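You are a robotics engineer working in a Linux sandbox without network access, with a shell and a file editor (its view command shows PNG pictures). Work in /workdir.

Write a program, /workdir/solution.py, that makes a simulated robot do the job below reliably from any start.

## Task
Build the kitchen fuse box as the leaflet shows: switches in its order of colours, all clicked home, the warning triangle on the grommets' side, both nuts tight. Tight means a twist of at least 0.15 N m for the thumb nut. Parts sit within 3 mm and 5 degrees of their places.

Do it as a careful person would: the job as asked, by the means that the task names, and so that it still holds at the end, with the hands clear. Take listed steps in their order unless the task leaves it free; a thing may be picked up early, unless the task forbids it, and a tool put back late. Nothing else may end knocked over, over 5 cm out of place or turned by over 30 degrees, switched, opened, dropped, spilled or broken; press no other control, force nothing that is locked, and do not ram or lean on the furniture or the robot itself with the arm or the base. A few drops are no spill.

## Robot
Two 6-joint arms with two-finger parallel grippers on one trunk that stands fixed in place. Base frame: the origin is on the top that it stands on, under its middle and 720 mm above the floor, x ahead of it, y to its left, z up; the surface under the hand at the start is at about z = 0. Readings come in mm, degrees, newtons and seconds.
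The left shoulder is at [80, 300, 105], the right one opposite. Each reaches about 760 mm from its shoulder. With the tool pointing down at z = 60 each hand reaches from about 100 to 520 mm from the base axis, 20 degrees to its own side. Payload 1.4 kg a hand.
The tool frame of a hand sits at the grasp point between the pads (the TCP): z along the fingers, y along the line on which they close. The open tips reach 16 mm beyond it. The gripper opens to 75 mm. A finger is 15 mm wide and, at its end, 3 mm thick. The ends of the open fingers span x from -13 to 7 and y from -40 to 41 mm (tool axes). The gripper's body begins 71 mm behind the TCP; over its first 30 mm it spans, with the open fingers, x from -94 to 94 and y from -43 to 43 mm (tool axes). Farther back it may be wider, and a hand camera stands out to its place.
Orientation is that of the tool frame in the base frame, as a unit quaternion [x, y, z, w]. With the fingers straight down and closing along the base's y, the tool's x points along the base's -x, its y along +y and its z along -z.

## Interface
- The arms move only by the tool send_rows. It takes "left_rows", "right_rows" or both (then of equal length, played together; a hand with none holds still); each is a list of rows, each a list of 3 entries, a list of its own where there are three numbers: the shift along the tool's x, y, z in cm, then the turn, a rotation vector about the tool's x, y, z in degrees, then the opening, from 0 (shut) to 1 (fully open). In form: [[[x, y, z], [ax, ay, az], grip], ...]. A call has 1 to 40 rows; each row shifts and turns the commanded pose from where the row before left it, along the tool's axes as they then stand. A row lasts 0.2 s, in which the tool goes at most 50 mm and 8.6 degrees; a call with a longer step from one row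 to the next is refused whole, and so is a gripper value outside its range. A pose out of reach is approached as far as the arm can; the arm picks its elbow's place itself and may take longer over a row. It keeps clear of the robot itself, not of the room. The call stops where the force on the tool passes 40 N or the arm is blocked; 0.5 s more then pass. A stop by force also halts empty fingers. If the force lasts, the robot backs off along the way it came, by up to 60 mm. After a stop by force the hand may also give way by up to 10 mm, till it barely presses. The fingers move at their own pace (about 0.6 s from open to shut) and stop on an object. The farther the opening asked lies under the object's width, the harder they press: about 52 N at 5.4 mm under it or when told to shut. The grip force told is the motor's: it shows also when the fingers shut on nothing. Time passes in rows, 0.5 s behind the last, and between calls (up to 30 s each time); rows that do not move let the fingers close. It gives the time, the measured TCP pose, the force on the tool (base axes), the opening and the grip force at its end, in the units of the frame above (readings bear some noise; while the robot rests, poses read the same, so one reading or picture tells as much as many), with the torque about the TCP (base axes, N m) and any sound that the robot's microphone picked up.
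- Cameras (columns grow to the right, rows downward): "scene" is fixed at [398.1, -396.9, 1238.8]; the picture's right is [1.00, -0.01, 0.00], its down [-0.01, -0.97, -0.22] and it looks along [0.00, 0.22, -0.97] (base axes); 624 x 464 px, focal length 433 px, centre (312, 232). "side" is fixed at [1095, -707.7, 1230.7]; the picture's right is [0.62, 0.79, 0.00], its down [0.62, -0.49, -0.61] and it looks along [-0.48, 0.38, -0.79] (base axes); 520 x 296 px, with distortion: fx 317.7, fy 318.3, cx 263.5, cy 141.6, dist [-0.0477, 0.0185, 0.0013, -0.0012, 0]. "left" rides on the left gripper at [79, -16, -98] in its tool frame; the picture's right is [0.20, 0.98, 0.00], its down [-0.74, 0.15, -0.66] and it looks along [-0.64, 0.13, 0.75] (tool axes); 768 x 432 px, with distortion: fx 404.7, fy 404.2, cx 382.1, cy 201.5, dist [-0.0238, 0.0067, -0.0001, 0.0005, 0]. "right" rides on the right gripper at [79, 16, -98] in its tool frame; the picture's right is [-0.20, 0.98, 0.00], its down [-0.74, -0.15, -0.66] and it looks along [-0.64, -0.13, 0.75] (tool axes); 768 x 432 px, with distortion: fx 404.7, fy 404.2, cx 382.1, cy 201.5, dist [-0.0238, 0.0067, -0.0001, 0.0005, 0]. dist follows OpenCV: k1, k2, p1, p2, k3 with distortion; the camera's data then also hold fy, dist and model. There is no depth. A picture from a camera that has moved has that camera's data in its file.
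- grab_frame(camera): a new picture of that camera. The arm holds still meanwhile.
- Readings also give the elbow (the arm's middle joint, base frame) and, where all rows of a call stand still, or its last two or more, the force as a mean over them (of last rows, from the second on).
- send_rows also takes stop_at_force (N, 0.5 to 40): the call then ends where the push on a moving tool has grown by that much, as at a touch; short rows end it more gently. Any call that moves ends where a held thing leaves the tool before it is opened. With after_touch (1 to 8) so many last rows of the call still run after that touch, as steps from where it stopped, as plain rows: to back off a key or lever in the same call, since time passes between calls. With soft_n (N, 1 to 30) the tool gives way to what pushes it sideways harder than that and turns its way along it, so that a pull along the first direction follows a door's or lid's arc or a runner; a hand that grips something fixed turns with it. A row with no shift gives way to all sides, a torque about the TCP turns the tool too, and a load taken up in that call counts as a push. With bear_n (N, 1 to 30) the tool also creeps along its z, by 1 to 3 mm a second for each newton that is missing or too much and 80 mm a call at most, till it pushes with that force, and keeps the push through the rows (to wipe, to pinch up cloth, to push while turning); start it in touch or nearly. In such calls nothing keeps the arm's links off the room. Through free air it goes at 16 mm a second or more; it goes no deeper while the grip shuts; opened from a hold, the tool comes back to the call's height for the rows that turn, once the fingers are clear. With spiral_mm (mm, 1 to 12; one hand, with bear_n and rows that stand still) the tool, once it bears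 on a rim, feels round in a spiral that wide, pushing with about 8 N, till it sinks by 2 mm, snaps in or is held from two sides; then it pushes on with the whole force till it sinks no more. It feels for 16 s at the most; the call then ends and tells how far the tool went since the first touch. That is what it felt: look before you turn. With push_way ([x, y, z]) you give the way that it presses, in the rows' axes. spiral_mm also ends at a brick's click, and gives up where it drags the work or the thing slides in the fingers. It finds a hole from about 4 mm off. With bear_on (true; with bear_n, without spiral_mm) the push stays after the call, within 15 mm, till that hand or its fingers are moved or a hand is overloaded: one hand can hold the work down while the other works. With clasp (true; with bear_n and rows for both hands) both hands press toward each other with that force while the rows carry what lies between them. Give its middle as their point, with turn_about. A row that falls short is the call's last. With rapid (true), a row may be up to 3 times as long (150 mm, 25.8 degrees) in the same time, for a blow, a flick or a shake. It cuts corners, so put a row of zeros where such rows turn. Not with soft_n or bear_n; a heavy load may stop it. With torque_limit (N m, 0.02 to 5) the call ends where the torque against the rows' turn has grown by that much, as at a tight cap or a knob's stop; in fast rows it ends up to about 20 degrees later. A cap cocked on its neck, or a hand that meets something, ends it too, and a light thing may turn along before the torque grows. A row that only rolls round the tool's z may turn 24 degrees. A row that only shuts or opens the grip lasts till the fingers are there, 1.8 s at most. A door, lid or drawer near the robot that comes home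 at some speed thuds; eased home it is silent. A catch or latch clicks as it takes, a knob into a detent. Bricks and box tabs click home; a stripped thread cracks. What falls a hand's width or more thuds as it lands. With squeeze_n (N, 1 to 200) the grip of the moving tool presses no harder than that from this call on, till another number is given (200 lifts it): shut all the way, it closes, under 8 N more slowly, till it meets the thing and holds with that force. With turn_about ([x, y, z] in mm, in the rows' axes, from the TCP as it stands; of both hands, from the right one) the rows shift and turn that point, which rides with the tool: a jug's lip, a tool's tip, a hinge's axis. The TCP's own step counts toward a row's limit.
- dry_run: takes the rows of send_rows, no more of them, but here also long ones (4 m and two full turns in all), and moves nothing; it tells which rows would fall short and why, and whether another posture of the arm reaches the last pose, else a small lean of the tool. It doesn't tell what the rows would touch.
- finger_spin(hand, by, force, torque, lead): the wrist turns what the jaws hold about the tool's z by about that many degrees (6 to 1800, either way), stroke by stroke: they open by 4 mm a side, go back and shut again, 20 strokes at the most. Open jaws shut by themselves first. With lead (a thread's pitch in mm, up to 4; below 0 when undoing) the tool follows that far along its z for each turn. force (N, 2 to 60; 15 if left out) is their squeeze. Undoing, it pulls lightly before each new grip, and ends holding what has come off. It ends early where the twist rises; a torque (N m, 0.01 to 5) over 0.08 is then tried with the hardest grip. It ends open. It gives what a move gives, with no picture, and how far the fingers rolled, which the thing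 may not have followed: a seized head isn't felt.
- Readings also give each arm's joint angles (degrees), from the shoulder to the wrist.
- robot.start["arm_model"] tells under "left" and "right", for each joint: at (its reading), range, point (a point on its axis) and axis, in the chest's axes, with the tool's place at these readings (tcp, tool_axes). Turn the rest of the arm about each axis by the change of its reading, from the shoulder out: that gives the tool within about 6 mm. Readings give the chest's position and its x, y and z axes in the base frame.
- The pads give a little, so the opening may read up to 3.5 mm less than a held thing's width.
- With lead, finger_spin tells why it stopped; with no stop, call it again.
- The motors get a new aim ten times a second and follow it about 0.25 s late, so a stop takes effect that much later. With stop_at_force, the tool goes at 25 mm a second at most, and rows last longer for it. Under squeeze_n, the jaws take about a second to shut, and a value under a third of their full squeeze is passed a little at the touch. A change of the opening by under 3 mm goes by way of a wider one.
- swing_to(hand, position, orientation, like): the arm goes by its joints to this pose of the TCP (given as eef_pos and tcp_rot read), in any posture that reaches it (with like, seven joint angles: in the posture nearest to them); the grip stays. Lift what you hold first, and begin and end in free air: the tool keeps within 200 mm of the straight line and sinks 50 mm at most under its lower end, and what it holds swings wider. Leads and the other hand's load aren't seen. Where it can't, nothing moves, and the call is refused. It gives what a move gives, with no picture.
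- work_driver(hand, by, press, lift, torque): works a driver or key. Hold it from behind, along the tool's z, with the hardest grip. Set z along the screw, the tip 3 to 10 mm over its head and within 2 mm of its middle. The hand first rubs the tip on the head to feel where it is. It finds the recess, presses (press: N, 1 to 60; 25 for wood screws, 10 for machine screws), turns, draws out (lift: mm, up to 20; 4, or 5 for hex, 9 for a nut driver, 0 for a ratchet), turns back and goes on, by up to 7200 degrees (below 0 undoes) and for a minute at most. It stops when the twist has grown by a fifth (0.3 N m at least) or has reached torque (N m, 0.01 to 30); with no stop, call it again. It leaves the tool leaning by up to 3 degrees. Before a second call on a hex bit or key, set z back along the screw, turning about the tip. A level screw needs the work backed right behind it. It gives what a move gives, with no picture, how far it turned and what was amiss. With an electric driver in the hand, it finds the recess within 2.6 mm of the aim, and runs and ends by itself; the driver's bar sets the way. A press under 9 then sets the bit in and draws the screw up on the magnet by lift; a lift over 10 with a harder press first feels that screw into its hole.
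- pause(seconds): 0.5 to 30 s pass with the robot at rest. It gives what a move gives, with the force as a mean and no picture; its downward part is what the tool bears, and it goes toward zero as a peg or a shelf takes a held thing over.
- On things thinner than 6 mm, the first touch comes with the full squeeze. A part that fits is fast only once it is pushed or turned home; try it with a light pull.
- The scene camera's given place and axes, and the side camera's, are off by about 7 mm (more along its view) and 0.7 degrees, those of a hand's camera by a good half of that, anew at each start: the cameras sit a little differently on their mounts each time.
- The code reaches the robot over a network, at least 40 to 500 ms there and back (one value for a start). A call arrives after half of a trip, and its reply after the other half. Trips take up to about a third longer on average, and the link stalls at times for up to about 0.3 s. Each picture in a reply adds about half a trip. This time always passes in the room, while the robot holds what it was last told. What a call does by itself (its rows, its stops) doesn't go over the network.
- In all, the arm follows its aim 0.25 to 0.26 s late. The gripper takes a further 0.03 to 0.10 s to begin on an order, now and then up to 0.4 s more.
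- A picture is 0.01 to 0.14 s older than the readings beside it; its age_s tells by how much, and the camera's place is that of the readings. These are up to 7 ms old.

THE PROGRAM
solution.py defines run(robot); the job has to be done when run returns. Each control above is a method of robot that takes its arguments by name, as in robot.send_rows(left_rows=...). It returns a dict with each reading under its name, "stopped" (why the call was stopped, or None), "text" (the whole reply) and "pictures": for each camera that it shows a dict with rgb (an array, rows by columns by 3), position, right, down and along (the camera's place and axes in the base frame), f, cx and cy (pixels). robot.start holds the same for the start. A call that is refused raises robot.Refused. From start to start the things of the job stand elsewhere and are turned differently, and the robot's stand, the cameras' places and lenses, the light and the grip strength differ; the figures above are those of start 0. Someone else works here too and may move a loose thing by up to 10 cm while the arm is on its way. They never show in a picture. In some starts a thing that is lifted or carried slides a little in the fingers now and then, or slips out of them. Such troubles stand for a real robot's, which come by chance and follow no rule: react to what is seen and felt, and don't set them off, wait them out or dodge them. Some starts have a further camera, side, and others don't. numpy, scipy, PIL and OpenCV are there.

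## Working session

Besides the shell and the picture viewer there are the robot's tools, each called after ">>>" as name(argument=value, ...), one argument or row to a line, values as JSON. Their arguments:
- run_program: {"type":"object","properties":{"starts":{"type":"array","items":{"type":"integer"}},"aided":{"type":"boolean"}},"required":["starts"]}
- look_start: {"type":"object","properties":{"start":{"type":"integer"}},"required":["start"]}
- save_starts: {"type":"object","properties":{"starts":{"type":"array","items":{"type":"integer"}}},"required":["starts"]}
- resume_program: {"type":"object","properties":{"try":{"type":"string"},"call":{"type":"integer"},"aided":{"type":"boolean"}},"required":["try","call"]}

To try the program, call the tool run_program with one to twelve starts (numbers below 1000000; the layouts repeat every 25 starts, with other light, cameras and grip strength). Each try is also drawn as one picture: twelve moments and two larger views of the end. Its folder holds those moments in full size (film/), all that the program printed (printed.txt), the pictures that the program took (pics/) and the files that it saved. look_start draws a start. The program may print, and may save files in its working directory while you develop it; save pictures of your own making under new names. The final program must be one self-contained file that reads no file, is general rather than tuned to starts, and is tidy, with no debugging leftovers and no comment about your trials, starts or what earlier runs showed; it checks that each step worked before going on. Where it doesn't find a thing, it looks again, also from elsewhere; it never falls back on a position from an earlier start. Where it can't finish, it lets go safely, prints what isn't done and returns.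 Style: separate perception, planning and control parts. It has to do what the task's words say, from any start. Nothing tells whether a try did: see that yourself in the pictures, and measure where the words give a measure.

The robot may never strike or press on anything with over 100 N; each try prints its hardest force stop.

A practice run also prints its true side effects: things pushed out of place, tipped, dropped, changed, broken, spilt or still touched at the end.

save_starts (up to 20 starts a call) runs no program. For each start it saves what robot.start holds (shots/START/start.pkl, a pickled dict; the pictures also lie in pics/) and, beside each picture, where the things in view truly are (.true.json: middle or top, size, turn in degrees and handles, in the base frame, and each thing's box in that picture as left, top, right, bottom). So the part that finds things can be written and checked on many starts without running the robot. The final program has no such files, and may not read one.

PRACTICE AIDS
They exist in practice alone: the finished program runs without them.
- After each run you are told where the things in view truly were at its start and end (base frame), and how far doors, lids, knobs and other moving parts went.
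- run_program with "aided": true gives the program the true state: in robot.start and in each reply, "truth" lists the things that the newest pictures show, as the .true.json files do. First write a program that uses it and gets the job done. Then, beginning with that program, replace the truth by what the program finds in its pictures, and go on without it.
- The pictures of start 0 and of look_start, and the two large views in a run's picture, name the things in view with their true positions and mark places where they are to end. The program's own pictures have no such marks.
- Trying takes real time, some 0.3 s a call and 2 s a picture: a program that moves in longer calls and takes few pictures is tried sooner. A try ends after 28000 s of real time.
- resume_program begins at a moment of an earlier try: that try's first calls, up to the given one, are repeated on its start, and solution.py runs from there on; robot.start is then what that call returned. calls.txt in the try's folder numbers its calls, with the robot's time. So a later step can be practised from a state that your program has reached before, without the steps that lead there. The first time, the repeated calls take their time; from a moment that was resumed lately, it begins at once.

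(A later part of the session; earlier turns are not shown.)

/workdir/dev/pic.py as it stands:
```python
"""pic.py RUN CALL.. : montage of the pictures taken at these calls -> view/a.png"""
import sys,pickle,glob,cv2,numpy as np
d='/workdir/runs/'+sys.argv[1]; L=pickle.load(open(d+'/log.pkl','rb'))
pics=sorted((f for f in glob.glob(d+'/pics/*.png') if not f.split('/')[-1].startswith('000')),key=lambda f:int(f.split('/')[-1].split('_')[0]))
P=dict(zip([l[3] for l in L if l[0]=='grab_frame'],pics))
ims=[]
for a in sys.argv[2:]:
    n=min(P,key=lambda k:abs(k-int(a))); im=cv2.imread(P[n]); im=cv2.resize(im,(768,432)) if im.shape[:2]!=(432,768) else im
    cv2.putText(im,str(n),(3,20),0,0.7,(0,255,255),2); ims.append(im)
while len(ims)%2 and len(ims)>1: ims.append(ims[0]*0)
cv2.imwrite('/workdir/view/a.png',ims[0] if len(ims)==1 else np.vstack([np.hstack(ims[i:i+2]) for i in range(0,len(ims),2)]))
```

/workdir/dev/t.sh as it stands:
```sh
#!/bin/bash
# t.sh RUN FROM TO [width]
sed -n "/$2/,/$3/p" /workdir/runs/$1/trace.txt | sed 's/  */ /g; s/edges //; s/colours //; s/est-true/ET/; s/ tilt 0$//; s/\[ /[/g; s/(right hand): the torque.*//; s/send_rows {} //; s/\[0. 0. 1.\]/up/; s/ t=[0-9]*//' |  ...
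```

>>> run_program(
  starts=[7,9,13,14,15,16,17,18,21,22,23,24],
  aided=true,
)

```text
start 7: the program ran to its end; ended at 2533 s after 1070 calls; force stops 0; side effects: none; picture: runs/030_start7/film.png
truly, at the start (base frame, mm): busbar comb middle [189.0, -218.0, 5.0], turned -95.0 degrees; cable grommet middle [270.0, -503.0, 10.0], turned -137.0 degrees; cable grommet middle [178.0, -315.0, 10.0], turned 45.0 degrees; fuse box cover middle [617.0, -499.0, 34.0], turned -12.0 degrees; red main switch middle [490.0, 275.0, 41.0], turned -58.0 degrees; surge protector base middle [136.0, 74.0, 29.0], turned 123.0 degrees; black leakage switch middle [371.0, 288.0, 41.0], turned 103.0 degrees; purple hob breaker middle [261.0, 6.0, 41.0], turned -97.0 degrees; blue oven breaker middle [377.0, -3.0, 41.0], turned -73.0 degrees; yellow socket breaker middle [323.0, 232.0, 41.0], turned -87.0 degrees; orange fridge breaker middle [364.0, 89.0, 41.0], turned -118.0 degrees; green light breaker middle [369.0, 185.0, 41.0], turned -83.0 degrees; surge cartridge middle [118.0, -75.0, 12.0], turned -97.0 degrees; blue neutral bar middle [223.0, 318.0, 12.0], turned 44.0 degrees; green earth bar middle [231.0, 117.0, 12.0], turned -109.0 degrees; clear window middle [395.0, -463.0, 9.0], turned -110.0 degrees
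truly, at the end (base frame, mm): busbar comb middle [295.0, -215.0, 72.0], turned 90.0 degrees; cable grommet middle [246.0, -125.0, 26.0], turned -90.0 degrees; cable grommet middle [246.0, -180.0, 26.0], turned -90.0 degrees; fuse box cover middle [330.0, -179.0, 71.0], turned -90.0 degrees; red main switch middle [330.0, -108.0, 59.0], turned -90.0 degrees; surge protector base middle [330.0, -135.0, 48.0], turned -90.0 degrees; black leakage switch middle [330.0, -162.0, 59.0], turned -90.0 degrees; purple hob breaker middle [330.0, -189.0, 59.0], turned -90.0 degrees; blue oven breaker middle [330.0, -207.0, 59.0], turned -90.0 degrees; yellow socket breaker middle [330.0, -225.0, 59.0], turned -90.0 degrees; orange fridge breaker middle [330.0, -243.0, 59.0], turned -90.0 degrees; green light breaker middle [330.0, -261.0, 59.0], turned -90.0 degrees; surge cartridge middle [330.0, -135.0, 81.0], turned -90.0 degrees; blue neutral bar middle [394.0, -155.0, 28.0], turned 90.0 degrees; green earth bar middle [394.0, -235.0, 28.0], turned 90.0 degrees; clear window middle [330.0, -179.0, 110.0], turned 90.0 degrees
done 18 retries 2|The fuse box is built.|[1070 t=2532] wall 4264 robot 2552|

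start 9: the program ran to its end; ended at 2910 s after 1155 calls; force stops 0; side effects: none; picture: runs/030_start9/film.png
truly, at the start (base frame, mm): busbar comb middle [139.0, 145.0, 5.0], turned 79.0 degrees; cable grommet middle [151.0, -64.0, 10.0], turned -111.0 degrees; cable grommet middle [151.0, -371.0, 10.0], turned -106.0 degrees; fuse box cover middle [473.0, -473.0, 34.0], turned -93.0 degrees; red main switch middle [591.0, 331.0, 41.0], turned 67.0 degrees; surge protector base middle [552.0, 228.0, 29.0], turned -6.0 degrees; black leakage switch middle [330.0, 322.0, 41.0], turned 50.0 degrees; purple hob breaker middle [393.0, 95.0, 41.0], turned -101.0 degrees; blue oven breaker middle [340.0, -24.0, 41.0], turned -89.0 degrees; yellow socket breaker middle [359.0, 216.0, 41.0], turned -86.0 degrees; orange fridge breaker middle [375.0, 30.0, 41.0], turned -102.0 degrees; green light breaker middle [340.0, 168.0, 41.0], turned -107.0 degrees; surge cartridge middle [212.0, 54.0, 12.0], turned 24.0 degrees; blue neutral bar middle [192.0, -202.0, 12.0], turned -78.0 degrees; green earth bar middle [442.0, 152.0, 12.0], turned -140.0 degrees; clear window middle [321.0, -422.0, 9.0], turned -96.0 degrees
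truly, at the end (base frame, mm): busbar comb middle [295.0, -216.0, 72.0], turned 90.0 degrees; cable grommet middle [247.0, -125.0, 26.0], turned -90.0 degrees; cable grommet middle [247.0, -180.0, 26.0], turned -90.0 degrees; fuse box cover middle [330.0, -181.0, 71.0], turned -90.0 degrees; red main switch middle [330.0, -108.0, 59.0], turned -90.0 degrees; surge protector base middle [330.0, -135.0, 48.0], turned -90.0 degrees; black leakage switch middle [330.0, -162.0, 59.0], turned -90.0 degrees; purple hob breaker middle [330.0, -189.0, 59.0], turned -91.0 degrees; blue oven breaker middle [330.0, -207.0, 59.0], turned -90.0 degrees; yellow socket breaker middle [330.0, -225.0, 59.0], turned -90.0 degrees; orange fridge breaker middle [330.0, -243.0, 59.0], turned -90.0 degrees; green light breaker middle [330.0, -261.0, 59.0], turned -90.0 degrees; surge cartridge middle [330.0, -135.0, 81.0], turned -90.0 degrees; blue neutral bar middle [394.0, -155.0, 28.0], turned 90.0 degrees; green earth bar middle [394.0, -235.0, 28.0], turned 90.0 degrees; clear window middle [330.0, -181.0, 110.0], turned 90.0 degrees
done 18 retries 2|The fuse box is built.|[1155 t=2910] wall 4632 robot 3005|

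start 13: the program ran to its end; ended at 2640 s after 1124 calls; force stops 0; side effects: none; picture: runs/030_start13/film.png
truly, at the start (base frame, mm): busbar comb middle [133.0, 203.0, 5.0], turned 106.0 degrees; cable grommet middle [314.0, -396.0, 10.0], turned -61.0 degrees; cable grommet middle [101.0, -590.0, 10.0], turned -24.0 degrees; fuse box cover middle [583.0, -504.0, 34.0], turned 168.0 degrees; red main switch middle [255.0, 190.0, 41.0], turned 40.0 degrees; surge protector base middle [635.0, 263.0, 29.0], turned -37.0 degrees; black leakage switch middle [477.0, 172.0, 41.0], turned -126.0 degrees; purple hob breaker middle [355.0, 92.0, 41.0], turned -99.0 degrees; blue oven breaker middle [359.0, -4.0, 41.0], turned -82.0 degrees; yellow socket breaker middle [353.0, 244.0, 41.0], turned -68.0 degrees; orange fridge breaker middle [359.0, 44.0, 41.0], turned -92.0 degrees; green light breaker middle [364.0, 156.0, 41.0], turned -114.0 degrees; surge cartridge middle [450.0, 294.0, 12.0], turned 145.0 degrees; blue neutral bar middle [166.0, -98.0, 12.0], turned 115.0 degrees; green earth bar middle [219.0, 8.0, 12.0], turned -149.0 degrees; clear window middle [186.0, -437.0, 9.0], turned -172.0 degrees
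truly, at the end (base frame, mm): busbar comb middle [296.0, -215.0, 72.0], turned 90.0 degrees; cable grommet middle [246.0, -125.0, 26.0], turned 90.0 degrees; cable grommet middle [247.0, -180.0, 26.0], turned 90.0 degrees; fuse box cover middle [331.0, -179.0, 71.0], turned -90.0 degrees; red main switch middle [330.0, -108.0, 59.0], turned -90.0 degrees; surge protector base middle [330.0, -135.0, 48.0], turned -90.0 degrees; black leakage switch middle [330.0, -162.0, 59.0], turned -90.0 degrees; purple hob breaker middle [330.0, -189.0, 59.0], turned -90.0 degrees; blue oven breaker middle [330.0, -207.0, 59.0], turned -90.0 degrees; yellow socket breaker middle [330.0, -225.0, 59.0], turned -91.0 degrees; orange fridge breaker middle [330.0, -243.0, 59.0], turned -90.0 degrees; green light breaker middle [330.0, -261.0, 59.0], turned -90.0 degrees; surge cartridge middle [330.0, -135.0, 80.0], turned -90.0 degrees; blue neutral bar middle [394.0, -155.0, 28.0], turned -90.0 degrees; green earth bar middle [394.0, -235.0, 28.0], turned 90.0 degrees; clear window middle [331.0, -179.0, 110.0], turned -90.0 degrees
done 18 retries 0|The fuse box is built.|[1124 t=2640] wall 4447 robot 2717|

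start 14: the program ran to its end; ended at 2606 s after 956 calls; force stops 0; side effects: none; picture: runs/030_start14/film.png
truly, at the start (base frame, mm): busbar comb middle [46.0, 464.0, 5.0], turned 21.0 degrees; cable grommet middle [130.0, 185.0, 10.0], turned -75.0 degrees; cable grommet middle [362.0, 67.0, 10.0], turned 85.0 degrees; fuse box cover middle [491.0, -135.0, 34.0], turned 81.0 degrees; red main switch middle [254.0, 694.0, 41.0], turned -145.0 degrees; surge protector base middle [357.0, 662.0, 29.0], turned 116.0 degrees; black leakage switch middle [484.0, 586.0, 41.0], turned 14.0 degrees; purple hob breaker middle [357.0, 486.0, 41.0], turned -89.0 degrees; blue oven breaker middle [362.0, 394.0, 41.0], turned -117.0 degrees; yellow socket breaker middle [375.0, 588.0, 41.0], turned -99.0 degrees; orange fridge breaker middle [345.0, 445.0, 41.0], turned -90.0 degrees; green light breaker middle [399.0, 521.0, 41.0], turned -91.0 degrees; surge cartridge middle [203.0, 513.0, 12.0], turned 3.0 degrees; blue neutral bar middle [155.0, 313.0, 12.0], turned 104.0 degrees; green earth bar middle [275.0, 396.0, 12.0], turned 16.0 degrees; clear window middle [333.0, -88.0, 9.0], turned -88.0 degrees
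truly, at the end (base frame, mm): busbar comb middle [294.0, 185.0, 72.0], turned 90.0 degrees; cable grommet middle [246.0, 220.0, 26.0], turned 90.0 degrees; cable grommet middle [246.0, 275.0, 26.0], turned -90.0 degrees; fuse box cover middle [330.0, 219.0, 71.0], turned -90.0 degrees; red main switch middle [330.0, 292.0, 59.0], turned -90.0 degrees; surge protector base middle [330.0, 265.0, 48.0], turned -90.0 degrees; black leakage switch middle [330.0, 238.0, 59.0], turned -90.0 degrees; purple hob breaker middle [330.0, 211.0, 59.0], turned -90.0 degrees; blue oven breaker middle [330.0, 193.0, 59.0], turned -90.0 degrees; yellow socket breaker middle [330.0, 175.0, 59.0], turned -90.0 degrees; orange fridge breaker middle [330.0, 157.0, 59.0], turned -90.0 degrees; green light breaker middle [330.0, 139.0, 59.0], turned -90.0 degrees; surge cartridge middle [330.0, 265.0, 80.0], turned -91.0 degrees; blue neutral bar middle [394.0, 245.0, 28.0], turned -90.0 degrees; green earth bar middle [394.0, 165.0, 28.0], turned -90.0 degrees; clear window middle [330.0, 219.0, 110.0], turned -90.0 degrees
done 18 retries 1|The fuse box is built.|[956 t=2606] wall 4027 robot 2472|

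start 15: the program ran to its end; ended at 3080 s after 952 calls; force stops 0; side effects: none; picture: runs/030_start15/film.png
truly, at the start (base frame, mm): busbar comb middle [125.0, 149.0, 5.0], turned -55.0 degrees; cable grommet middle [240.0, 42.0, 10.0], turned 88.0 degrees; cable grommet middle [324.0, -325.0, 10.0], turned -155.0 degrees; fuse box cover middle [536.0, -499.0, 34.0], turned -9.0 degrees; red main switch middle [318.0, 274.0, 41.0], turned 169.0 degrees; surge protector base middle [631.0, 181.0, 29.0], turned -109.0 degrees; black leakage switch middle [530.0, 319.0, 41.0], turned -126.0 degrees; purple hob breaker middle [359.0, 91.0, 41.0], turned -97.0 degrees; blue oven breaker middle [374.0, -18.0, 41.0], turned -65.0 degrees; yellow socket breaker middle [406.0, 223.0, 41.0], turned -95.0 degrees; orange fridge breaker middle [338.0, 42.0, 41.0], turned -99.0 degrees; green light breaker middle [378.0, 158.0, 41.0], turned -67.0 degrees; surge cartridge middle [491.0, 158.0, 12.0], turned 125.0 degrees; blue neutral bar middle [230.0, 171.0, 12.0], turned -87.0 degrees; green earth bar middle [102.0, 1.0, 12.0], turned 139.0 degrees; clear window middle [207.0, -362.0, 9.0], turned -54.0 degrees
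truly, at the end (base frame, mm): busbar comb middle [125.0, 149.0, 5.0], turned -55.0 degrees; cable grommet middle [246.0, -125.0, 26.0], turned 90.0 degrees; cable grommet middle [246.0, -180.0, 26.0], turned -90.0 degrees; fuse box cover middle [536.0, -499.0, 34.0], turned -9.0 degrees; red main switch middle [330.0, -108.0, 59.0], turned -90.0 degrees; surge protector base middle [330.0, -135.0, 48.0], turned -90.0 degrees; black leakage switch middle [330.0, -162.0, 59.0], turned -90.0 degrees; purple hob breaker middle [352.0, 58.0, 19.0], turned -92.0 degrees; blue oven breaker middle [418.0, -30.0, 18.0], turned -145.0 degrees; yellow socket breaker middle [406.0, 223.0, 41.0], turned -95.0 degrees; orange fridge breaker middle [327.0, -2.0, 9.0], turned 159.0 degrees; green light breaker middle [378.0, 158.0, 41.0], turned -67.0 degrees; surge cartridge middle [491.0, 158.0, 12.0], turned 125.0 degrees; blue neutral bar middle [394.0, -155.0, 28.0], turned 90.0 degrees; green earth bar middle [394.0, -235.0, 28.0], turned -90.0 degrees; clear window middle [207.0, -362.0, 9.0], turned -54.0 degrees
done 7 retries 9|Not done: purple breaker, blue breaker, yellow breaker, orange breaker, green breaker, busbar comb, surge cartridge, fuse box cover, thumb nut, thumb nut, clear|[952 t=3079] wall 4722 robot 2639|

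start 16: the program ran to its end; ended at 351 s after 81 calls; force stops 0; side effects: none; picture: runs/030_start16/film.png
truly, at the start (base frame, mm): busbar comb middle [201.0, 362.0, 5.0], turned 179.0 degrees; cable grommet middle [113.0, -79.0, 10.0], turned -166.0 degrees; cable grommet middle [41.0, 128.0, 10.0], turned -25.0 degrees; fuse box cover middle [535.0, -104.0, 34.0], turned -23.0 degrees; red main switch middle [509.0, 599.0, 41.0], turned -89.0 degrees; surge protector base middle [188.0, 576.0, 29.0], turned 164.0 degrees; black leakage switch middle [375.0, 675.0, 41.0], turned -100.0 degrees; purple hob breaker middle [340.0, 500.0, 41.0], turned -94.0 degrees; blue oven breaker middle [388.0, 398.0, 41.0], turned -88.0 degrees; yellow socket breaker middle [391.0, 596.0, 41.0], turned -76.0 degrees; orange fridge breaker middle [349.0, 443.0, 41.0], turned -102.0 degrees; green light breaker middle [448.0, 551.0, 41.0], turned -93.0 degrees; surge cartridge middle [601.0, 607.0, 12.0], turned 110.0 degrees; blue neutral bar middle [139.0, 260.0, 12.0], turned 84.0 degrees; green earth bar middle [150.0, 415.0, 12.0], turned 156.0 degrees; clear window middle [305.0, -26.0, 9.0], turned -73.0 degrees
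truly, at the end (base frame, mm): busbar comb middle [201.0, 362.0, 5.0], turned 179.0 degrees; cable grommet middle [113.0, -79.0, 10.0], turned -166.0 degrees; cable grommet middle [41.0, 128.0, 10.0], turned -25.0 degrees; fuse box cover middle [535.0, -104.0, 34.0], turned -23.0 degrees; red main switch middle [509.0, 599.0, 41.0], turned -89.0 degrees; surge protector base middle [188.0, 576.0, 29.0], turned 164.0 degrees; black leakage switch middle [375.0, 675.0, 41.0], turned -100.0 degrees; purple hob breaker middle [340.0, 500.0, 41.0], turned -94.0 degrees; blue oven breaker middle [388.0, 398.0, 41.0], turned -88.0 degrees; yellow socket breaker middle [391.0, 596.0, 41.0], turned -76.0 degrees; orange fridge breaker middle [349.0, 443.0, 41.0], turned -102.0 degrees; green light breaker middle [448.0, 551.0, 41.0], turned -93.0 degrees; surge cartridge middle [601.0, 607.0, 12.0], turned 110.0 degrees; blue neutral bar middle [139.0, 260.0, 12.0], turned 84.0 degrees; green earth bar middle [150.0, 415.0, 12.0], turned 156.0 degrees; clear window middle [305.0, -26.0, 9.0], turned -73.0 degrees
done 0 retries 14|Not done: blue neutral bar, green earth bar, cable grommet, cable grommet, red main switch, surge protector base, black leakage switch, purple breaker, blue bre|[81 t=351] wall 1695 robot 256|

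start 17: the program ran to its end; ended at 2647 s after 1090 calls; force stops 0; side effects: none; picture: runs/030_start17/film.png
truly, at the start (base frame, mm): busbar comb middle [157.0, 191.0, 5.0], turned -115.0 degrees; cable grommet middle [143.0, 15.0, 10.0], turned -38.0 degrees; cable grommet middle [189.0, -417.0, 10.0], turned 12.0 degrees; fuse box cover middle [513.0, -364.0, 34.0], turned 68.0 degrees; red main switch middle [536.0, 451.0, 41.0], turned 115.0 degrees; surge protector base middle [534.0, 356.0, 29.0], turned 4.0 degrees; black leakage switch middle [333.0, 530.0, 41.0], turned 103.0 degrees; purple hob breaker middle [248.0, 225.0, 41.0], turned -125.0 degrees; blue oven breaker middle [401.0, 181.0, 41.0], turned -77.0 degrees; yellow socket breaker middle [416.0, 431.0, 41.0], turned -107.0 degrees; orange fridge breaker middle [371.0, 262.0, 41.0], turned -89.0 degrees; green light breaker middle [462.0, 340.0, 41.0], turned -62.0 degrees; surge cartridge middle [361.0, 341.0, 12.0], turned 22.0 degrees; blue neutral bar middle [198.0, -104.0, 12.0], turned 145.0 degrees; green earth bar middle [145.0, 84.0, 12.0], turned -97.0 degrees; clear window middle [211.0, -256.0, 9.0], turned -78.0 degrees
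truly, at the end (base frame, mm): busbar comb middle [296.0, -16.0, 72.0], turned 91.0 degrees; cable grommet middle [246.0, 20.0, 26.0], turned 90.0 degrees; fuse box cover middle [330.0, 20.0, 71.0], turned -90.0 degrees; red main switch middle [330.0, 92.0, 59.0], turned -90.0 degrees; surge protector base middle [330.0, 65.0, 48.0], turned -90.0 degrees; black leakage switch middle [330.0, 38.0, 59.0], turned -90.0 degrees; purple hob breaker middle [330.0, 11.0, 59.0], turned -90.0 degrees; blue oven breaker middle [330.0, -7.0, 59.0], turned -90.0 degrees; yellow socket breaker middle [330.0, -25.0, 59.0], turned -90.0 degrees; orange fridge breaker middle [330.0, -43.0, 59.0], turned -90.0 degrees; green light breaker middle [330.0, -61.0, 59.0], turned -90.0 degrees; surge cartridge middle [330.0, 65.0, 80.0], turned -91.0 degrees; blue neutral bar middle [394.0, 45.0, 28.0], turned 90.0 degrees; green earth bar middle [394.0, -35.0, 28.0], turned -90.0 degrees; clear window middle [330.0, 20.0, 110.0], turned 90.0 degrees; thumb nut middle [394.0, 105.0, 97.0], turned -133.0 degrees
done 18 retries 1|The fuse box is built.|[1090 t=2647] wall 4264 robot 2592|

start 18: the program ran to its end; ended at 2685 s after 1009 calls; force stops 0; side effects: none; picture: runs/030_start18/film.png
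truly, at the start (base frame, mm): busbar comb middle [173.0, 234.0, 5.0], turned -98.0 degrees; cable grommet middle [449.0, 140.0, 10.0], turned 47.0 degrees; cable grommet middle [114.0, 71.0, 10.0], turned 15.0 degrees; fuse box cover middle [525.0, -259.0, 34.0], turned 142.0 degrees; red main switch middle [346.0, 569.0, 41.0], turned 96.0 degrees; surge protector base middle [587.0, 502.0, 29.0], turned -177.0 degrees; black leakage switch middle [462.0, 518.0, 41.0], turned -135.0 degrees; purple hob breaker middle [408.0, 407.0, 41.0], turned -84.0 degrees; blue oven breaker middle [413.0, 283.0, 41.0], turned -103.0 degrees; yellow socket breaker middle [305.0, 498.0, 41.0], turned -59.0 degrees; orange fridge breaker middle [295.0, 310.0, 41.0], turned -66.0 degrees; green light breaker middle [364.0, 445.0, 41.0], turned -90.0 degrees; surge cartridge middle [185.0, 608.0, 12.0], turned 70.0 degrees; blue neutral bar middle [77.0, 487.0, 12.0], turned 74.0 degrees; green earth bar middle [219.0, 476.0, 12.0], turned -92.0 degrees; clear window middle [147.0, -116.0, 9.0], turned 63.0 degrees
truly, at the end (base frame, mm): busbar comb middle [296.0, 85.0, 72.0], turned 91.0 degrees; cable grommet middle [246.0, 175.0, 26.0], turned -90.0 degrees; cable grommet middle [246.0, 120.0, 26.0], turned 90.0 degrees; fuse box cover middle [330.0, 119.0, 71.0], turned -90.0 degrees; red main switch middle [330.0, 192.0, 59.0], turned -90.0 degrees; surge protector base middle [330.0, 165.0, 48.0], turned -90.0 degrees; black leakage switch middle [330.0, 138.0, 59.0], turned -90.0 degrees; purple hob breaker middle [330.0, 111.0, 59.0], turned -90.0 degrees; blue oven breaker middle [330.0, 93.0, 59.0], turned -90.0 degrees; yellow socket breaker middle [330.0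, 75.0, 59.0], turned -90.0 degrees; orange fridge breaker middle [330.0, 57.0, 59.0], turned -90.0 degrees; green light breaker middle [330.0, 39.0, 59.0], turned -90.0 degrees; surge cartridge middle [330.0, 165.0, 81.0], turned -91.0 degrees; blue neutral bar middle [394.0, 145.0, 28.0], turned -90.0 degrees; green earth bar middle [394.0, 65.0, 28.0], turned 90.0 degrees; clear window middle [330.0, 119.0, 110.0], turned 90.0 degrees
done 18 retries 3|The fuse box is built.|[1009 t=2685] wall 4278 robot 2612|

start 21: the program ran to its end; ended at 2668 s after 1098 calls; force stops 0; side effects: none; picture: runs/030_start21/film.png
truly, at the start (base frame, mm): busbar comb middle [65.0, 134.0, 5.0], turned -58.0 degrees; cable grommet middle [107.0, -34.0, 10.0], turned 26.0 degrees; cable grommet middle [141.0, -130.0, 10.0], turned 125.0 degrees; fuse box cover middle [556.0, -220.0, 34.0], turned -117.0 degrees; red main switch middle [392.0, 559.0, 41.0], turned -64.0 degrees; surge protector base middle [257.0, 538.0, 29.0], turned -19.0 degrees; black leakage switch middle [590.0, 489.0, 41.0], turned 124.0 degrees; purple hob breaker middle [353.0, 402.0, 41.0], turned -94.0 degrees; blue oven breaker middle [303.0, 293.0, 41.0], turned -70.0 degrees; yellow socket breaker middle [349.0, 484.0, 41.0], turned -89.0 degrees; orange fridge breaker middle [349.0, 351.0, 41.0], turned -96.0 degrees; green light breaker middle [364.0, 445.0, 41.0], turned -90.0 degrees; surge cartridge middle [189.0, 554.0, 12.0], turned 130.0 degrees; blue neutral bar middle [153.0, 379.0, 12.0], turned 151.0 degrees; green earth bar middle [176.0, 136.0, 12.0], turned -138.0 degrees; clear window middle [312.0, -125.0, 9.0], turned 113.0 degrees
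truly, at the end (base frame, mm): busbar comb middle [295.0, 84.0, 72.0], turned 91.0 degrees; cable grommet middle [246.0, 175.0, 26.0], turned -90.0 degrees; cable grommet middle [246.0, 120.0, 26.0], turned 90.0 degrees; fuse box cover middle [331.0, 119.0, 71.0], turned -90.0 degrees; red main switch middle [330.0, 192.0, 59.0], turned -90.0 degrees; surge protector base middle [330.0, 165.0, 48.0], turned -90.0 degrees; black leakage switch middle [330.0, 138.0, 59.0], turned -90.0 degrees; purple hob breaker middle [330.0, 111.0, 59.0], turned -90.0 degrees; blue oven breaker middle [330.0, 93.0, 59.0], turned -90.0 degrees; yellow socket breaker middle [330.0, 75.0, 59.0], turned -90.0 degrees; orange fridge breaker middle [330.0, 57.0, 59.0], turned -90.0 degrees; green light breaker middle [330.0, 39.0, 59.0], turned -90.0 degrees; surge cartridge middle [330.0, 165.0, 80.0], turned 90.0 degrees; blue neutral bar middle [394.0, 145.0, 28.0], turned 90.0 degrees; green earth bar middle [394.0, 65.0, 28.0], turned 91.0 degrees; clear window middle [331.0, 119.0, 110.0], turned 90.0 degrees
done 18 retries 3|The fuse box is built.|[1098 t=2668] wall 4366 robot 2564|

start 22: the program ran to its end; ended at 3017 s after 1200 calls; force stops 0; side effects: none; picture: runs/030_start22/film.png
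truly, at the start (base frame, mm): busbar comb middle [155.0, -174.0, 5.0], turned 115.0 degrees; cable grommet middle [285.0, -560.0, 10.0], turned -82.0 degrees; cable grommet middle [191.0, -267.0, 10.0], turned 71.0 degrees; fuse box cover middle [538.0, -507.0, 34.0], turned 120.0 degrees; red main switch middle [236.0, 11.0, 41.0], turned -123.0 degrees; surge protector base middle [263.0, 358.0, 29.0], turned -134.0 degrees; black leakage switch middle [503.0, 218.0, 41.0], turned -178.0 degrees; purple hob breaker middle [345.0, 104.0, 41.0], turned -88.0 degrees; blue oven breaker middle [350.0, -9.0, 41.0], turned -100.0 degrees; yellow socket breaker middle [299.0, 216.0, 41.0], turned -96.0 degrees; orange fridge breaker middle [371.0, 36.0, 41.0], turned -93.0 degrees; green light breaker middle [379.0, 150.0, 41.0], turned -87.0 degrees; surge cartridge middle [566.0, 194.0, 12.0], turned 6.0 degrees; blue neutral bar middle [229.0, 254.0, 12.0], turned 0.0 degrees; green earth bar middle [156.0, 164.0, 12.0], turned -142.0 degrees; clear window middle [217.0, -438.0, 9.0], turned 161.0 degrees
truly, at the end (base frame, mm): busbar comb middle [294.0, -215.0, 72.0], turned 90.0 degrees; cable grommet middle [246.0, -125.0, 26.0], turned 90.0 degrees; cable grommet middle [247.0, -180.0, 26.0], turned 90.0 degrees; fuse box cover middle [330.0, -179.0, 71.0], turned -90.0 degrees; red main switch middle [330.0, -108.0, 59.0], turned -90.0 degrees; surge protector base middle [330.0, -135.0, 48.0], turned -90.0 degrees; black leakage switch middle [330.0, -162.0, 59.0], turned -90.0 degrees; purple hob breaker middle [330.0, -189.0, 59.0], turned -90.0 degrees; blue oven breaker middle [330.0, -207.0, 59.0], turned -90.0 degrees; yellow socket breaker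 middle [330.0, -225.0, 59.0], turned -90.0 degrees; orange fridge breaker middle [330.0, -243.0, 59.0], turned -90.0 degrees; green light breaker middle [330.0, -261.0, 59.0], turned -90.0 degrees; surge cartridge middle [330.0, -135.0, 80.0], turned -90.0 degrees; blue neutral bar middle [394.0, -155.0, 28.0], turned 90.0 degrees; green earth bar middle [394.0, -235.0, 28.0], turned 90.0 degrees; clear window middle [330.0, -179.0, 110.0], turned -90.0 degrees
done 18 retries 3|The fuse box is built.|[1200 t=3017] wall 4585 robot 2856|

start 23: the program ran to its end; ended at 2853 s after 1072 calls; force stops 0; side effects: none; picture: runs/030_start23/film.png
truly, at the start (base frame, mm): busbar comb middle [106.0, 165.0, 5.0], turned -89.0 degrees; cable grommet middle [327.0, -389.0, 10.0], turned -158.0 degrees; cable grommet middle [198.0, -413.0, 10.0], turned -157.0 degrees; fuse box cover middle [447.0, -621.0, 34.0], turned -90.0 degrees; red main switch middle [584.0, 242.0, 41.0], turned -44.0 degrees; surge protector base middle [300.0, 326.0, 29.0], turned 21.0 degrees; black leakage switch middle [477.0, 206.0, 41.0], turned 60.0 degrees; purple hob breaker middle [341.0, 81.0, 41.0], turned -89.0 degrees; blue oven breaker middle [343.0, -18.0, 41.0], turned -86.0 degrees; yellow socket breaker middle [244.0, 190.0, 41.0], turned -78.0 degrees; orange fridge breaker middle [337.0, 42.0, 41.0], turned -96.0 degrees; green light breaker middle [364.0, 155.0, 41.0], turned -98.0 degrees; surge cartridge middle [245.0, -25.0, 12.0], turned 99.0 degrees; blue neutral bar middle [112.0, -189.0, 12.0], turned 129.0 degrees; green earth bar middle [331.0, 227.0, 12.0], turned -152.0 degrees; clear window middle [130.0, -571.0, 9.0], turned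 48.0 degrees
truly, at the end (base frame, mm): busbar comb middle [295.0, -215.0, 72.0], turned 90.0 degrees; cable grommet middle [246.0, -125.0, 26.0], turned -90.0 degrees; cable grommet middle [247.0, -180.0, 26.0], turned -90.0 degrees; fuse box cover middle [330.0, -180.0, 71.0], turned -90.0 degrees; red main switch middle [330.0, -108.0, 59.0], turned -90.0 degrees; surge protector base middle [330.0, -135.0, 48.0], turned -90.0 degrees; black leakage switch middle [330.0, -162.0, 59.0], turned -90.0 degrees; purple hob breaker middle [330.0, -189.0, 59.0], turned -90.0 degrees; blue oven breaker middle [330.0, -207.0, 59.0], turned -90.0 degrees; yellow socket breaker middle [330.0, -225.0, 59.0], turned -90.0 degrees; orange fridge breaker middle [330.0, -243.0, 59.0], turned -90.0 degrees; green light breaker middle [330.0, -261.0, 59.0], turned -90.0 degrees; surge cartridge middle [330.0, -136.0, 80.0], turned 90.0 degrees; blue neutral bar middle [394.0, -155.0, 28.0], turned 90.0 degrees; green earth bar middle [394.0, -235.0, 28.0], turned 90.0 degrees; clear window middle [330.0, -180.0, 110.0], turned 90.0 degrees
done 18 retries 1|The fuse box is built.|[1072 t=2853] wall 4414 robot 2741|

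start 24: the program ran to its end; ended at 3426 s after 1277 calls; force stops 0; side effects: none; picture: runs/030_start24/film.png
truly, at the start (base frame, mm): busbar comb middle [-1.0, 119.0, 5.0], turned -24.0 degrees; cable grommet middle [378.0, -426.0, 10.0], turned -119.0 degrees; cable grommet middle [111.0, -109.0, 10.0], turned -105.0 degrees; fuse box cover middle [543.0, -380.0, 34.0], turned 70.0 degrees; red main switch middle [364.0, 387.0, 41.0], turned -15.0 degrees; surge protector base middle [226.0, 54.0, 29.0], turned -100.0 degrees; black leakage switch middle [503.0, 346.0, 41.0], turned -103.0 degrees; purple hob breaker middle [302.0, 182.0, 41.0], turned -93.0 degrees; blue oven breaker middle [229.0, 105.0, 41.0], turned -87.0 degrees; yellow socket breaker middle [198.0, 315.0, 41.0], turned -121.0 degrees; orange fridge breaker middle [314.0, 145.0, 41.0], turned -90.0 degrees; green light breaker middle [322.0, 274.0, 41.0], turned -80.0 degrees; surge cartridge middle [509.0, 268.0, 12.0], turned -152.0 degrees; blue neutral bar middle [140.0, 132.0, 12.0], turned 42.0 degrees; green earth bar middle [140.0, 63.0, 12.0], turned -145.0 degrees; clear window middle [245.0, -314.0, 9.0], turned -104.0 degrees
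truly, at the end (base frame, mm): busbar comb middle [-1.0, 119.0, 5.0], turned -24.0 degrees; cable grommet middle [197.0, -80.0, 26.0], turned -90.0 degrees; cable grommet middle [196.0, -25.0, 26.0], turned -90.0 degrees; fuse box cover middle [543.0, -380.0, 34.0], turned 70.0 degrees; red main switch middle [280.0, -8.0, 59.0], turned -90.0 degrees; surge protector base middle [280.0, -35.0, 48.0], turned -90.0 degrees; black leakage switch middle [280.0, -62.0, 59.0], turned -90.0 degrees; purple hob breaker middle [280.0, -89.0, 59.0], turned -90.0 degrees; blue oven breaker middle [280.0, -107.0, 59.0], turned -90.0 degrees; yellow socket breaker middle [280.0, -125.0, 59.0], turned -90.0 degrees; orange fridge breaker middle [314.0, 145.0, 41.0], turned -90.0 degrees; green light breaker middle [322.0, 274.0, 41.0], turned -80.0 degrees; surge cartridge middle [509.0, 268.0, 12.0], turned -152.0 degrees; blue neutral bar middle [344.0, -55.0, 28.0], turned -90.0 degrees; green earth bar middle [344.0, -135.0, 28.0], turned 90.0 degrees; clear window middle [245.0, -314.0, 9.0], turned -104.0 degrees
done 10 retries 11|Not done: orange breaker, green breaker, busbar comb, surge cartridge, fuse box cover, thumb nut, thumb nut, clear window.|[1277 t=3426] wall 4938 robot 2933|
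```

```bash
cd /workdir; for s in 7 9 13 14 17 18 21 22 23; do echo "$s: $(grep '^Trying' runs/030_start$s/trace.txt | cut -c18-90 | tr '\n' '|')"; done; echo; dev/t.sh 030_start16 "surveyed" "Stopped" 170 | head -44
```

```text
7: there is no free path.|the thumb nut is not seen where it was.|
9: the green breaker does not go in.|the surge cartridge does not go in.|
13: 
14: there is no free path.|
17: the cable grommet is not seen where it was.|
18: stopped in row 10 (left hand): the held thing left the tool; the commande|the clear window is not seen where it was.|the clear window sits badly.|
21: stopped in row 9 (left hand): the held thing left the tool; the commanded|the yellow breaker is not seen where it was.|the surge cartridge is not seen where it was.|
22: the cable grommet is not seen where it was.|the surge cartridge is not seen where it was.|the nut does not get tight.|
23: the green earth bar is not seen where it was.|

 [79] surveyed, missing ['comb holder'] wall 1046 robot 238
 PART cable grommet [111. -80. 10.] 1.09 True ET [-2.3 -1. -0.1] yaw 0.6
 PART clear window [303. -26. 9.] 1.36 True ET [-1.6 -0.2 -0.4] yaw 0.4
 PART thumb nut [186. 115. 8.] 1.24 True 
 PART purple breaker [333. 500. 40.] 1.20 True ET [-6.9 -0.2 -1. ] yaw -0.4
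 PART green earth bar [144. 414. 11.] 1.21 True ET [-6.4 -1.1 -0.6] yaw 0.5
 PART orange breaker [342. 442. 40.] 1.24 True ET [-6.8 -0.6 -0.8] yaw -0.2
 PART yellow breaker [384. 596. 40.] 1.21 True ET [-6.8 -0.3 -1.3] yaw -0.2
 PART black leakage switch [367. 675. 40.] 1.43 True ET [-7.7 -0.5 -1.4] yaw 0.4
 PART busbar comb [195. 361. 5.] 1.02 True ET [-6.2 -0.7 -0.4] yaw 0.1 tilt 90
 PART blue neutral bar [134. 259. 12.] 1.33 True ET [-5.3 -0.7 -0.4] yaw 0.6
 PART blue breaker [381. 399. 40.] 1.30 True ET [-6.9 0.5 -0.8] yaw 0.4
 PART surge cartridge [594. 608. 12.] 1.48 True ET [-7.5 0.7 -0. ] yaw 0.9
 PART green breaker [441. 551. 40.] 1.37 True ET [-7.3 0.4 -1.2] yaw 0.2
 PART red main switch [501. 599. 40.] 1.19 True ET [-8.2 -0. -1.4] yaw -0.1
 PART surge protector base [181. 575. 28.] 1.18 True ET [-6.7 -0.8 -0.6] yaw 0.1
 PART thumb nut [183. -51. 8.] 1.24 True 
 PART cable grommet [36. 126. 10.] 1.29 True ET [-4.7 -1.6 0.1] yaw 0.1
 PART fuse box cover [529. -103. 34.] 1.39 True ET [-5.7 1. -0.3] yaw 0.5
 stands [array([478., 289.])] fences 33
[79] === seat 0 blue neutral bar wall 1048 robot 238
Trying again, as there is no way to take the blue neutral bar.
Trying again, as there is no way to take the blue neutral bar.
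Trying again, as there is no way to take the blue neutral bar.
Trying again, as there is no way to take the blue neutral bar.
Trying again, as there is no way to take the blue neutral bar.
Trying again, as there is no way to take the blue neutral bar.
Trying again, as there is no way to take the blue neutral bar.
Trying again, as there is no way to take the blue neutral bar.
Trying again, as there is no way to take the blue neutral bar.
Trying again, as there is no way to take the blue neutral bar.
Trying again, as there is no way to take the blue neutral bar.
Trying again, as there is no way to take the blue neutral bar.
Trying again, as there is no way to take the blue neutral bar.
Trying again, as there is no way to take the blue neutral bar.
Stopped, as the blue neutral bar could not be fitted.
```

```bash
cd /workdir; dev/t.sh 030_start15 "=== seat 7" "Stopped" 170 | grep -v target | head -90
```

```text
[461] === seat 7 purple breaker wall 2819 robot 1195
 [461] take purple breaker [352. 91. 40.] right slant 22 width 45 at [6.81 -0. 78.66]
 [465] fit purple breaker 0.64 of 281, 0.93 [-0.06 -0.09 0.09 -0.11 -0. -0.09] ET [-7.2 -0.4 -0.8] yaw -0.2
 [468] fit purple breaker 0.80 of 196, 0.96 [-0.57 -0.37 0.69 0.06 -0.11 0.32] ET [-7.5 0.2 -0.7] yaw 0.1
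 settled 0.59 [469] off F [0.2, -0.8, -0.7] w 57.8 snap
 settled 1.24 [474] off F [0.4, 0.3, 0.1] w 57.8 snap
 [475] width 44.2
 [475] insert
 [477] stopped in row 10 (right hand): the held thing left the tool; the commanded pose is now the measured one None ["right joints allow a turn about the tool's z of: [1
Trying again, as stopped in row 10 (right hand): the held thing left the tool; the commanded pose is now the measured one.
 [479] FORGET purple breaker [362. 69. 161.] 1.41
 [479] survey 20 ['purple breaker']
 [483] fit blue breaker 0.03 of 296, 0.26 [0.76 1.08 0.02 -0.01 0.01 2.8 ] BAD ET [-50.8 10.7 22.2] yaw 80.2 tilt 90
 [483] fit orange breaker 0.11 of 145, 0.52 [-6.94 5.51 0.4 0.02 0.06 2.55] BAD ET [3.8 43.1 31.3] yaw -78.1 tilt 90
 [486] fit orange breaker 0.13 of 295, 0.52 [-4.85 -7.2 -0.3 0.04 -0.12 7.52] BAD ET [3.8 43.3 31.3] yaw -78.1 tilt 90
 [486] fit blue breaker 0.10 of 182, 0.48 [0.84 7.82 0.22 0.08 0.09 0.02] BAD ET [-50.8 10.7 22.1] yaw 80.3 tilt 90
 [489] fit orange breaker 0.15 of 120, 0.76 [-9.39 -14.72 0.26 0.13 -0.13 -3.73] BAD ET [3.8 43.3 31.3] yaw -78.1 tilt 90
 [489] fit blue breaker 0.13 of 317, 0.61 [3.69 8.25 0.09 -0.03 -0.02 -11.83] BAD ET [-50.8 10.7 22.1] yaw 80.3 tilt 90
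 [492] fit orange breaker 0.14 of 185, 0.62 [-16.18 -12.21 0.38 -0. -0.06 -6.57] BAD ET [3.8 43.2 31.2] yaw -78.1 tilt 90
 [498] fit blue breaker 0.05 of 300, 0.35 [-6.69 7.25 -0.13 -0.12 -0.07 2.51] BAD ET [-50.8 10.7 22.1] yaw 80.2 tilt 90
 [498] fit orange breaker 0.09 of 184, 0.44 [0.47 3.41 -0.47 -0.05 -0.07 -6.77] BAD ET [3.8 43.2 31.2] yaw -78.1 tilt 90
 [498] FORGET blue breaker [367. -19. 40.] 0.71
 [498] FORGET orange breaker [331. 41. 40.] 0.65
 [534] ADD purple breaker [345. 57. 9.] [-1. 0. 0.] 0.91 ET [-7. -0.9 -10.3] yaw 0.2 tilt 73
 [543] surveyed, missing ['blue breaker', 'orange breaker'] wall 3181 robot 1408
 [543] take purple breaker [339. 52. 9.] left slant 90 width 45 at [-11.5 0. 63. ]
 [546] fit purple breaker 0.22 of 196, 0.92 [-0.86 6.83 -1.45 -0.67 -0.27 0.12] BAD ET [-13.5 -6.1 -9.9] yaw -4.1 tilt 73
 [546] FORGET purple breaker [339. 52. 9.] 0.71
Trying again, as the purple breaker is not seen where it was.
 [546] survey 20 ['purple breaker']
 [613] surveyed, missing ['purple breaker', 'blue breaker', 'orange breaker'] wall 3467 robot 1627
Trying again, as the purple breaker is not to be found.
 [613] survey 20 ['purple breaker']
 [680] surveyed, missing ['purple breaker', 'blue breaker', 'orange breaker'] wall 3728 robot 1843
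Trying again, as the purple breaker is not to be found.
 [681] survey 20 ['purple breaker']
 [738] ADD purple breaker [344. 59. 9.] [-1. 0. 0.] 1.01 ET [-8.3 0.6 -10.3] yaw -0.4 tilt 73
 [741] fit purple breaker 0.20 of 205, 0.85 [0.39 1.34 0.33 -0.55 -0.09 0.01] BAD ET [-8.4 0.7 -10.3] yaw -20.2 tilt 73
 [741] FORGET purple breaker [344. 59. 9.] 0.81
 [746] surveyed, missing ['purple breaker', 'blue breaker', 'orange breaker'] wall 3983 robot 2053
Trying again, as the purple breaker is not to be found.
 [747] survey 20 ['purple breaker']
 [763] ADD orange breaker [322. -2. 9.] [-1. 0. 0.] 0.90 ET [-5.3 0.2 -0.3] yaw -83.5 tilt 90
 [779] fit box 0.04 of 19, 0.66 [-0.21 0.33 0.54 0.05 0.08 -0.03] BAD 
 [814] fit surge cartridge 0.84 of 16, 0.95 [0.03 0.05 0.86 -0.02 0.02 -0.01] BAD ET [-7.2 0.2 0.2] yaw 0.1
 [814] surveyed, missing ['purple breaker', 'blue breaker'] wall 4265 robot 2283
Trying again, as the purple breaker is not to be found.
 [814] survey 20 ['purple breaker']
 [824] fit yellow breaker 0.89 of 18, 0.93 [-0.93 -0.14 -0.95 -0.04 -0.04 0.08] BAD ET [-7.7 -0.3 -1.2] yaw 0.1
 [824] fit surge cartridge 0.20 of 11, 0.36 [0.47 -0.54 -0.48 0. -0.02 0.06] BAD ET [-7.2 -0. 0.2] yaw 0.1
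 [850] fit orange breaker 0.18 of 77, 0.92 [-0.3 -0.06 0.67 0.12 -0.01 0.02] BAD ET [-6.5 -1.1 0.4] yaw -59.4 tilt 90
 [881] surveyed, missing ['purple breaker', 'blue breaker'] wall 4490 robot 2458
Trying again, as the purple breaker is not to be found.
 [882] survey 20 ['purple breaker']
 [908] fit orange breaker 0.23 of 102, 0.95 [0.31 -0.22 -0.31 0.03 -0.01 -0.06] BAD ET [-6.5 -1. 0.3] yaw -54.3 tilt 90
 [949] surveyed, missing ['purple breaker', 'blue breaker'] wall 4717 robot 2635
Trying again, as the purple breaker is not to be found.
Stopped, as the purple breaker could not be fitted.
```

```bash
cd /workdir; dev/t.sh 030_start24 "=== seat 10" "Stopped" 190 | grep -v target | head -70
```

```text
[695] === seat 10 orange breaker wall 3167 robot 1488
 [695] survey 20 ['orange breaker']
 [713] fit box 0.79 of 10, 0.95 [0.51 -0.64 -0.66 -0.09 -0.13 0.05] BAD 
 [769] surveyed, missing ['orange breaker'] wall 3396 robot 1675
Trying again, as the orange breaker is not to be found.
 [769] survey 20 ['orange breaker']
 [812] FORGET fuse box cover [541. -379. 34.] 1.42
 [815] ADD fuse box cover [541. -379. 34.] up 1.19 ET [-1.8 1.1 -0.2] yaw 0.4
 [841] surveyed, missing ['orange breaker'] wall 3626 robot 1867
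Trying again, as the orange breaker is not to be found.
 [841] survey 20 ['orange breaker']
 [860] fit box 0.03 of 26, 0.77 [-0.94 -0.2 1.08 0.05 0.13 0.06] BAD 
 [864] fit busbar comb 0.00 of 77, 0.50 [0.03 -0.14 0.09 -0.02 -0. 0.01] BAD ET [-1.9 0.5 -0.2] yaw 0.1 tilt 90
 [917] surveyed, missing ['orange breaker'] wall 3871 robot 2081
Trying again, as the orange breaker is not to be found.
 [917] survey 20 ['orange breaker']
 [926] fit busbar comb 0.15 of 220, 0.58 [-0.26 0.02 0.14 -0.01 -0. -0.02] BAD ET [-1.8 0.2 -0.2] yaw 0.1 tilt 90
 [934] fit box 0.17 of 24, 0.84 [2.55 0.36 -2.07 -0.09 -0.35 -0.16] BAD 
 [934] fit thumb nut 0.87 of 14, 0.71 [0.13 -0.12 -0.66 0.02 0.03 -0.09] BAD 
 [937] fit box 0.86 of 15, 0.99 [5. -1.26 -2.08 -0.23 -0.78 -0.22] BAD 
 [988] surveyed, missing ['orange breaker'] wall 4099 robot 2274
Trying again, as the orange breaker is not to be found.
 [988] survey 20 ['orange breaker']
 [999] fit busbar comb 0.15 of 220, 0.59 [-0.37 -0.23 0.42 -0.02 0.01 -0.02] BAD ET [-1.7 0.1 -0.2] yaw 0.1 tilt 90
 [1062] surveyed, missing ['orange breaker'] wall 4329 robot 2462
Trying again, as the orange breaker is not to be found.
 [1062] survey 20 ['orange breaker']
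 [1087] fit box 0.02 of 50, 0.59 [0.16 0.03 -0.18 -0.01 -0.02 -0.01] BAD 
 [1107] fit surge cartridge 1.00 of 17, 0.99 [0.37 0.27 -0.22 0. -0.03 0.02] BAD ET [-1.3 0.1 -0. ] yaw -0.3
 [1134] surveyed, missing ['orange breaker'] wall 4523 robot 2606
Trying again, as the orange breaker is not to be found.
 [1134] survey 20 ['orange breaker']
 [1157] fit box 0.02 of 44, 0.85 [0.17 0.23 -0.07 0.02 -0.02 -0.02] BAD 
 [1204] surveyed, missing ['orange breaker'] wall 4729 robot 2764
Trying again, as the orange breaker is not to be found.
 [1204] survey 20 ['orange breaker']
 [1224] fit box 0.08 of 26, 0.46 [2.64 0.35 -3.07 -0.14 -0.39 -0.15] BAD 
 [1275] surveyed, missing ['orange breaker'] wall 4933 robot 2928
Trying again, as the orange breaker is not to be found.
Stopped, as the orange breaker could not be fitted.
```

```bash
cd /workdir; python dev/pic.py 030_start15 483 486 489 546
```

```text
(no output)
```

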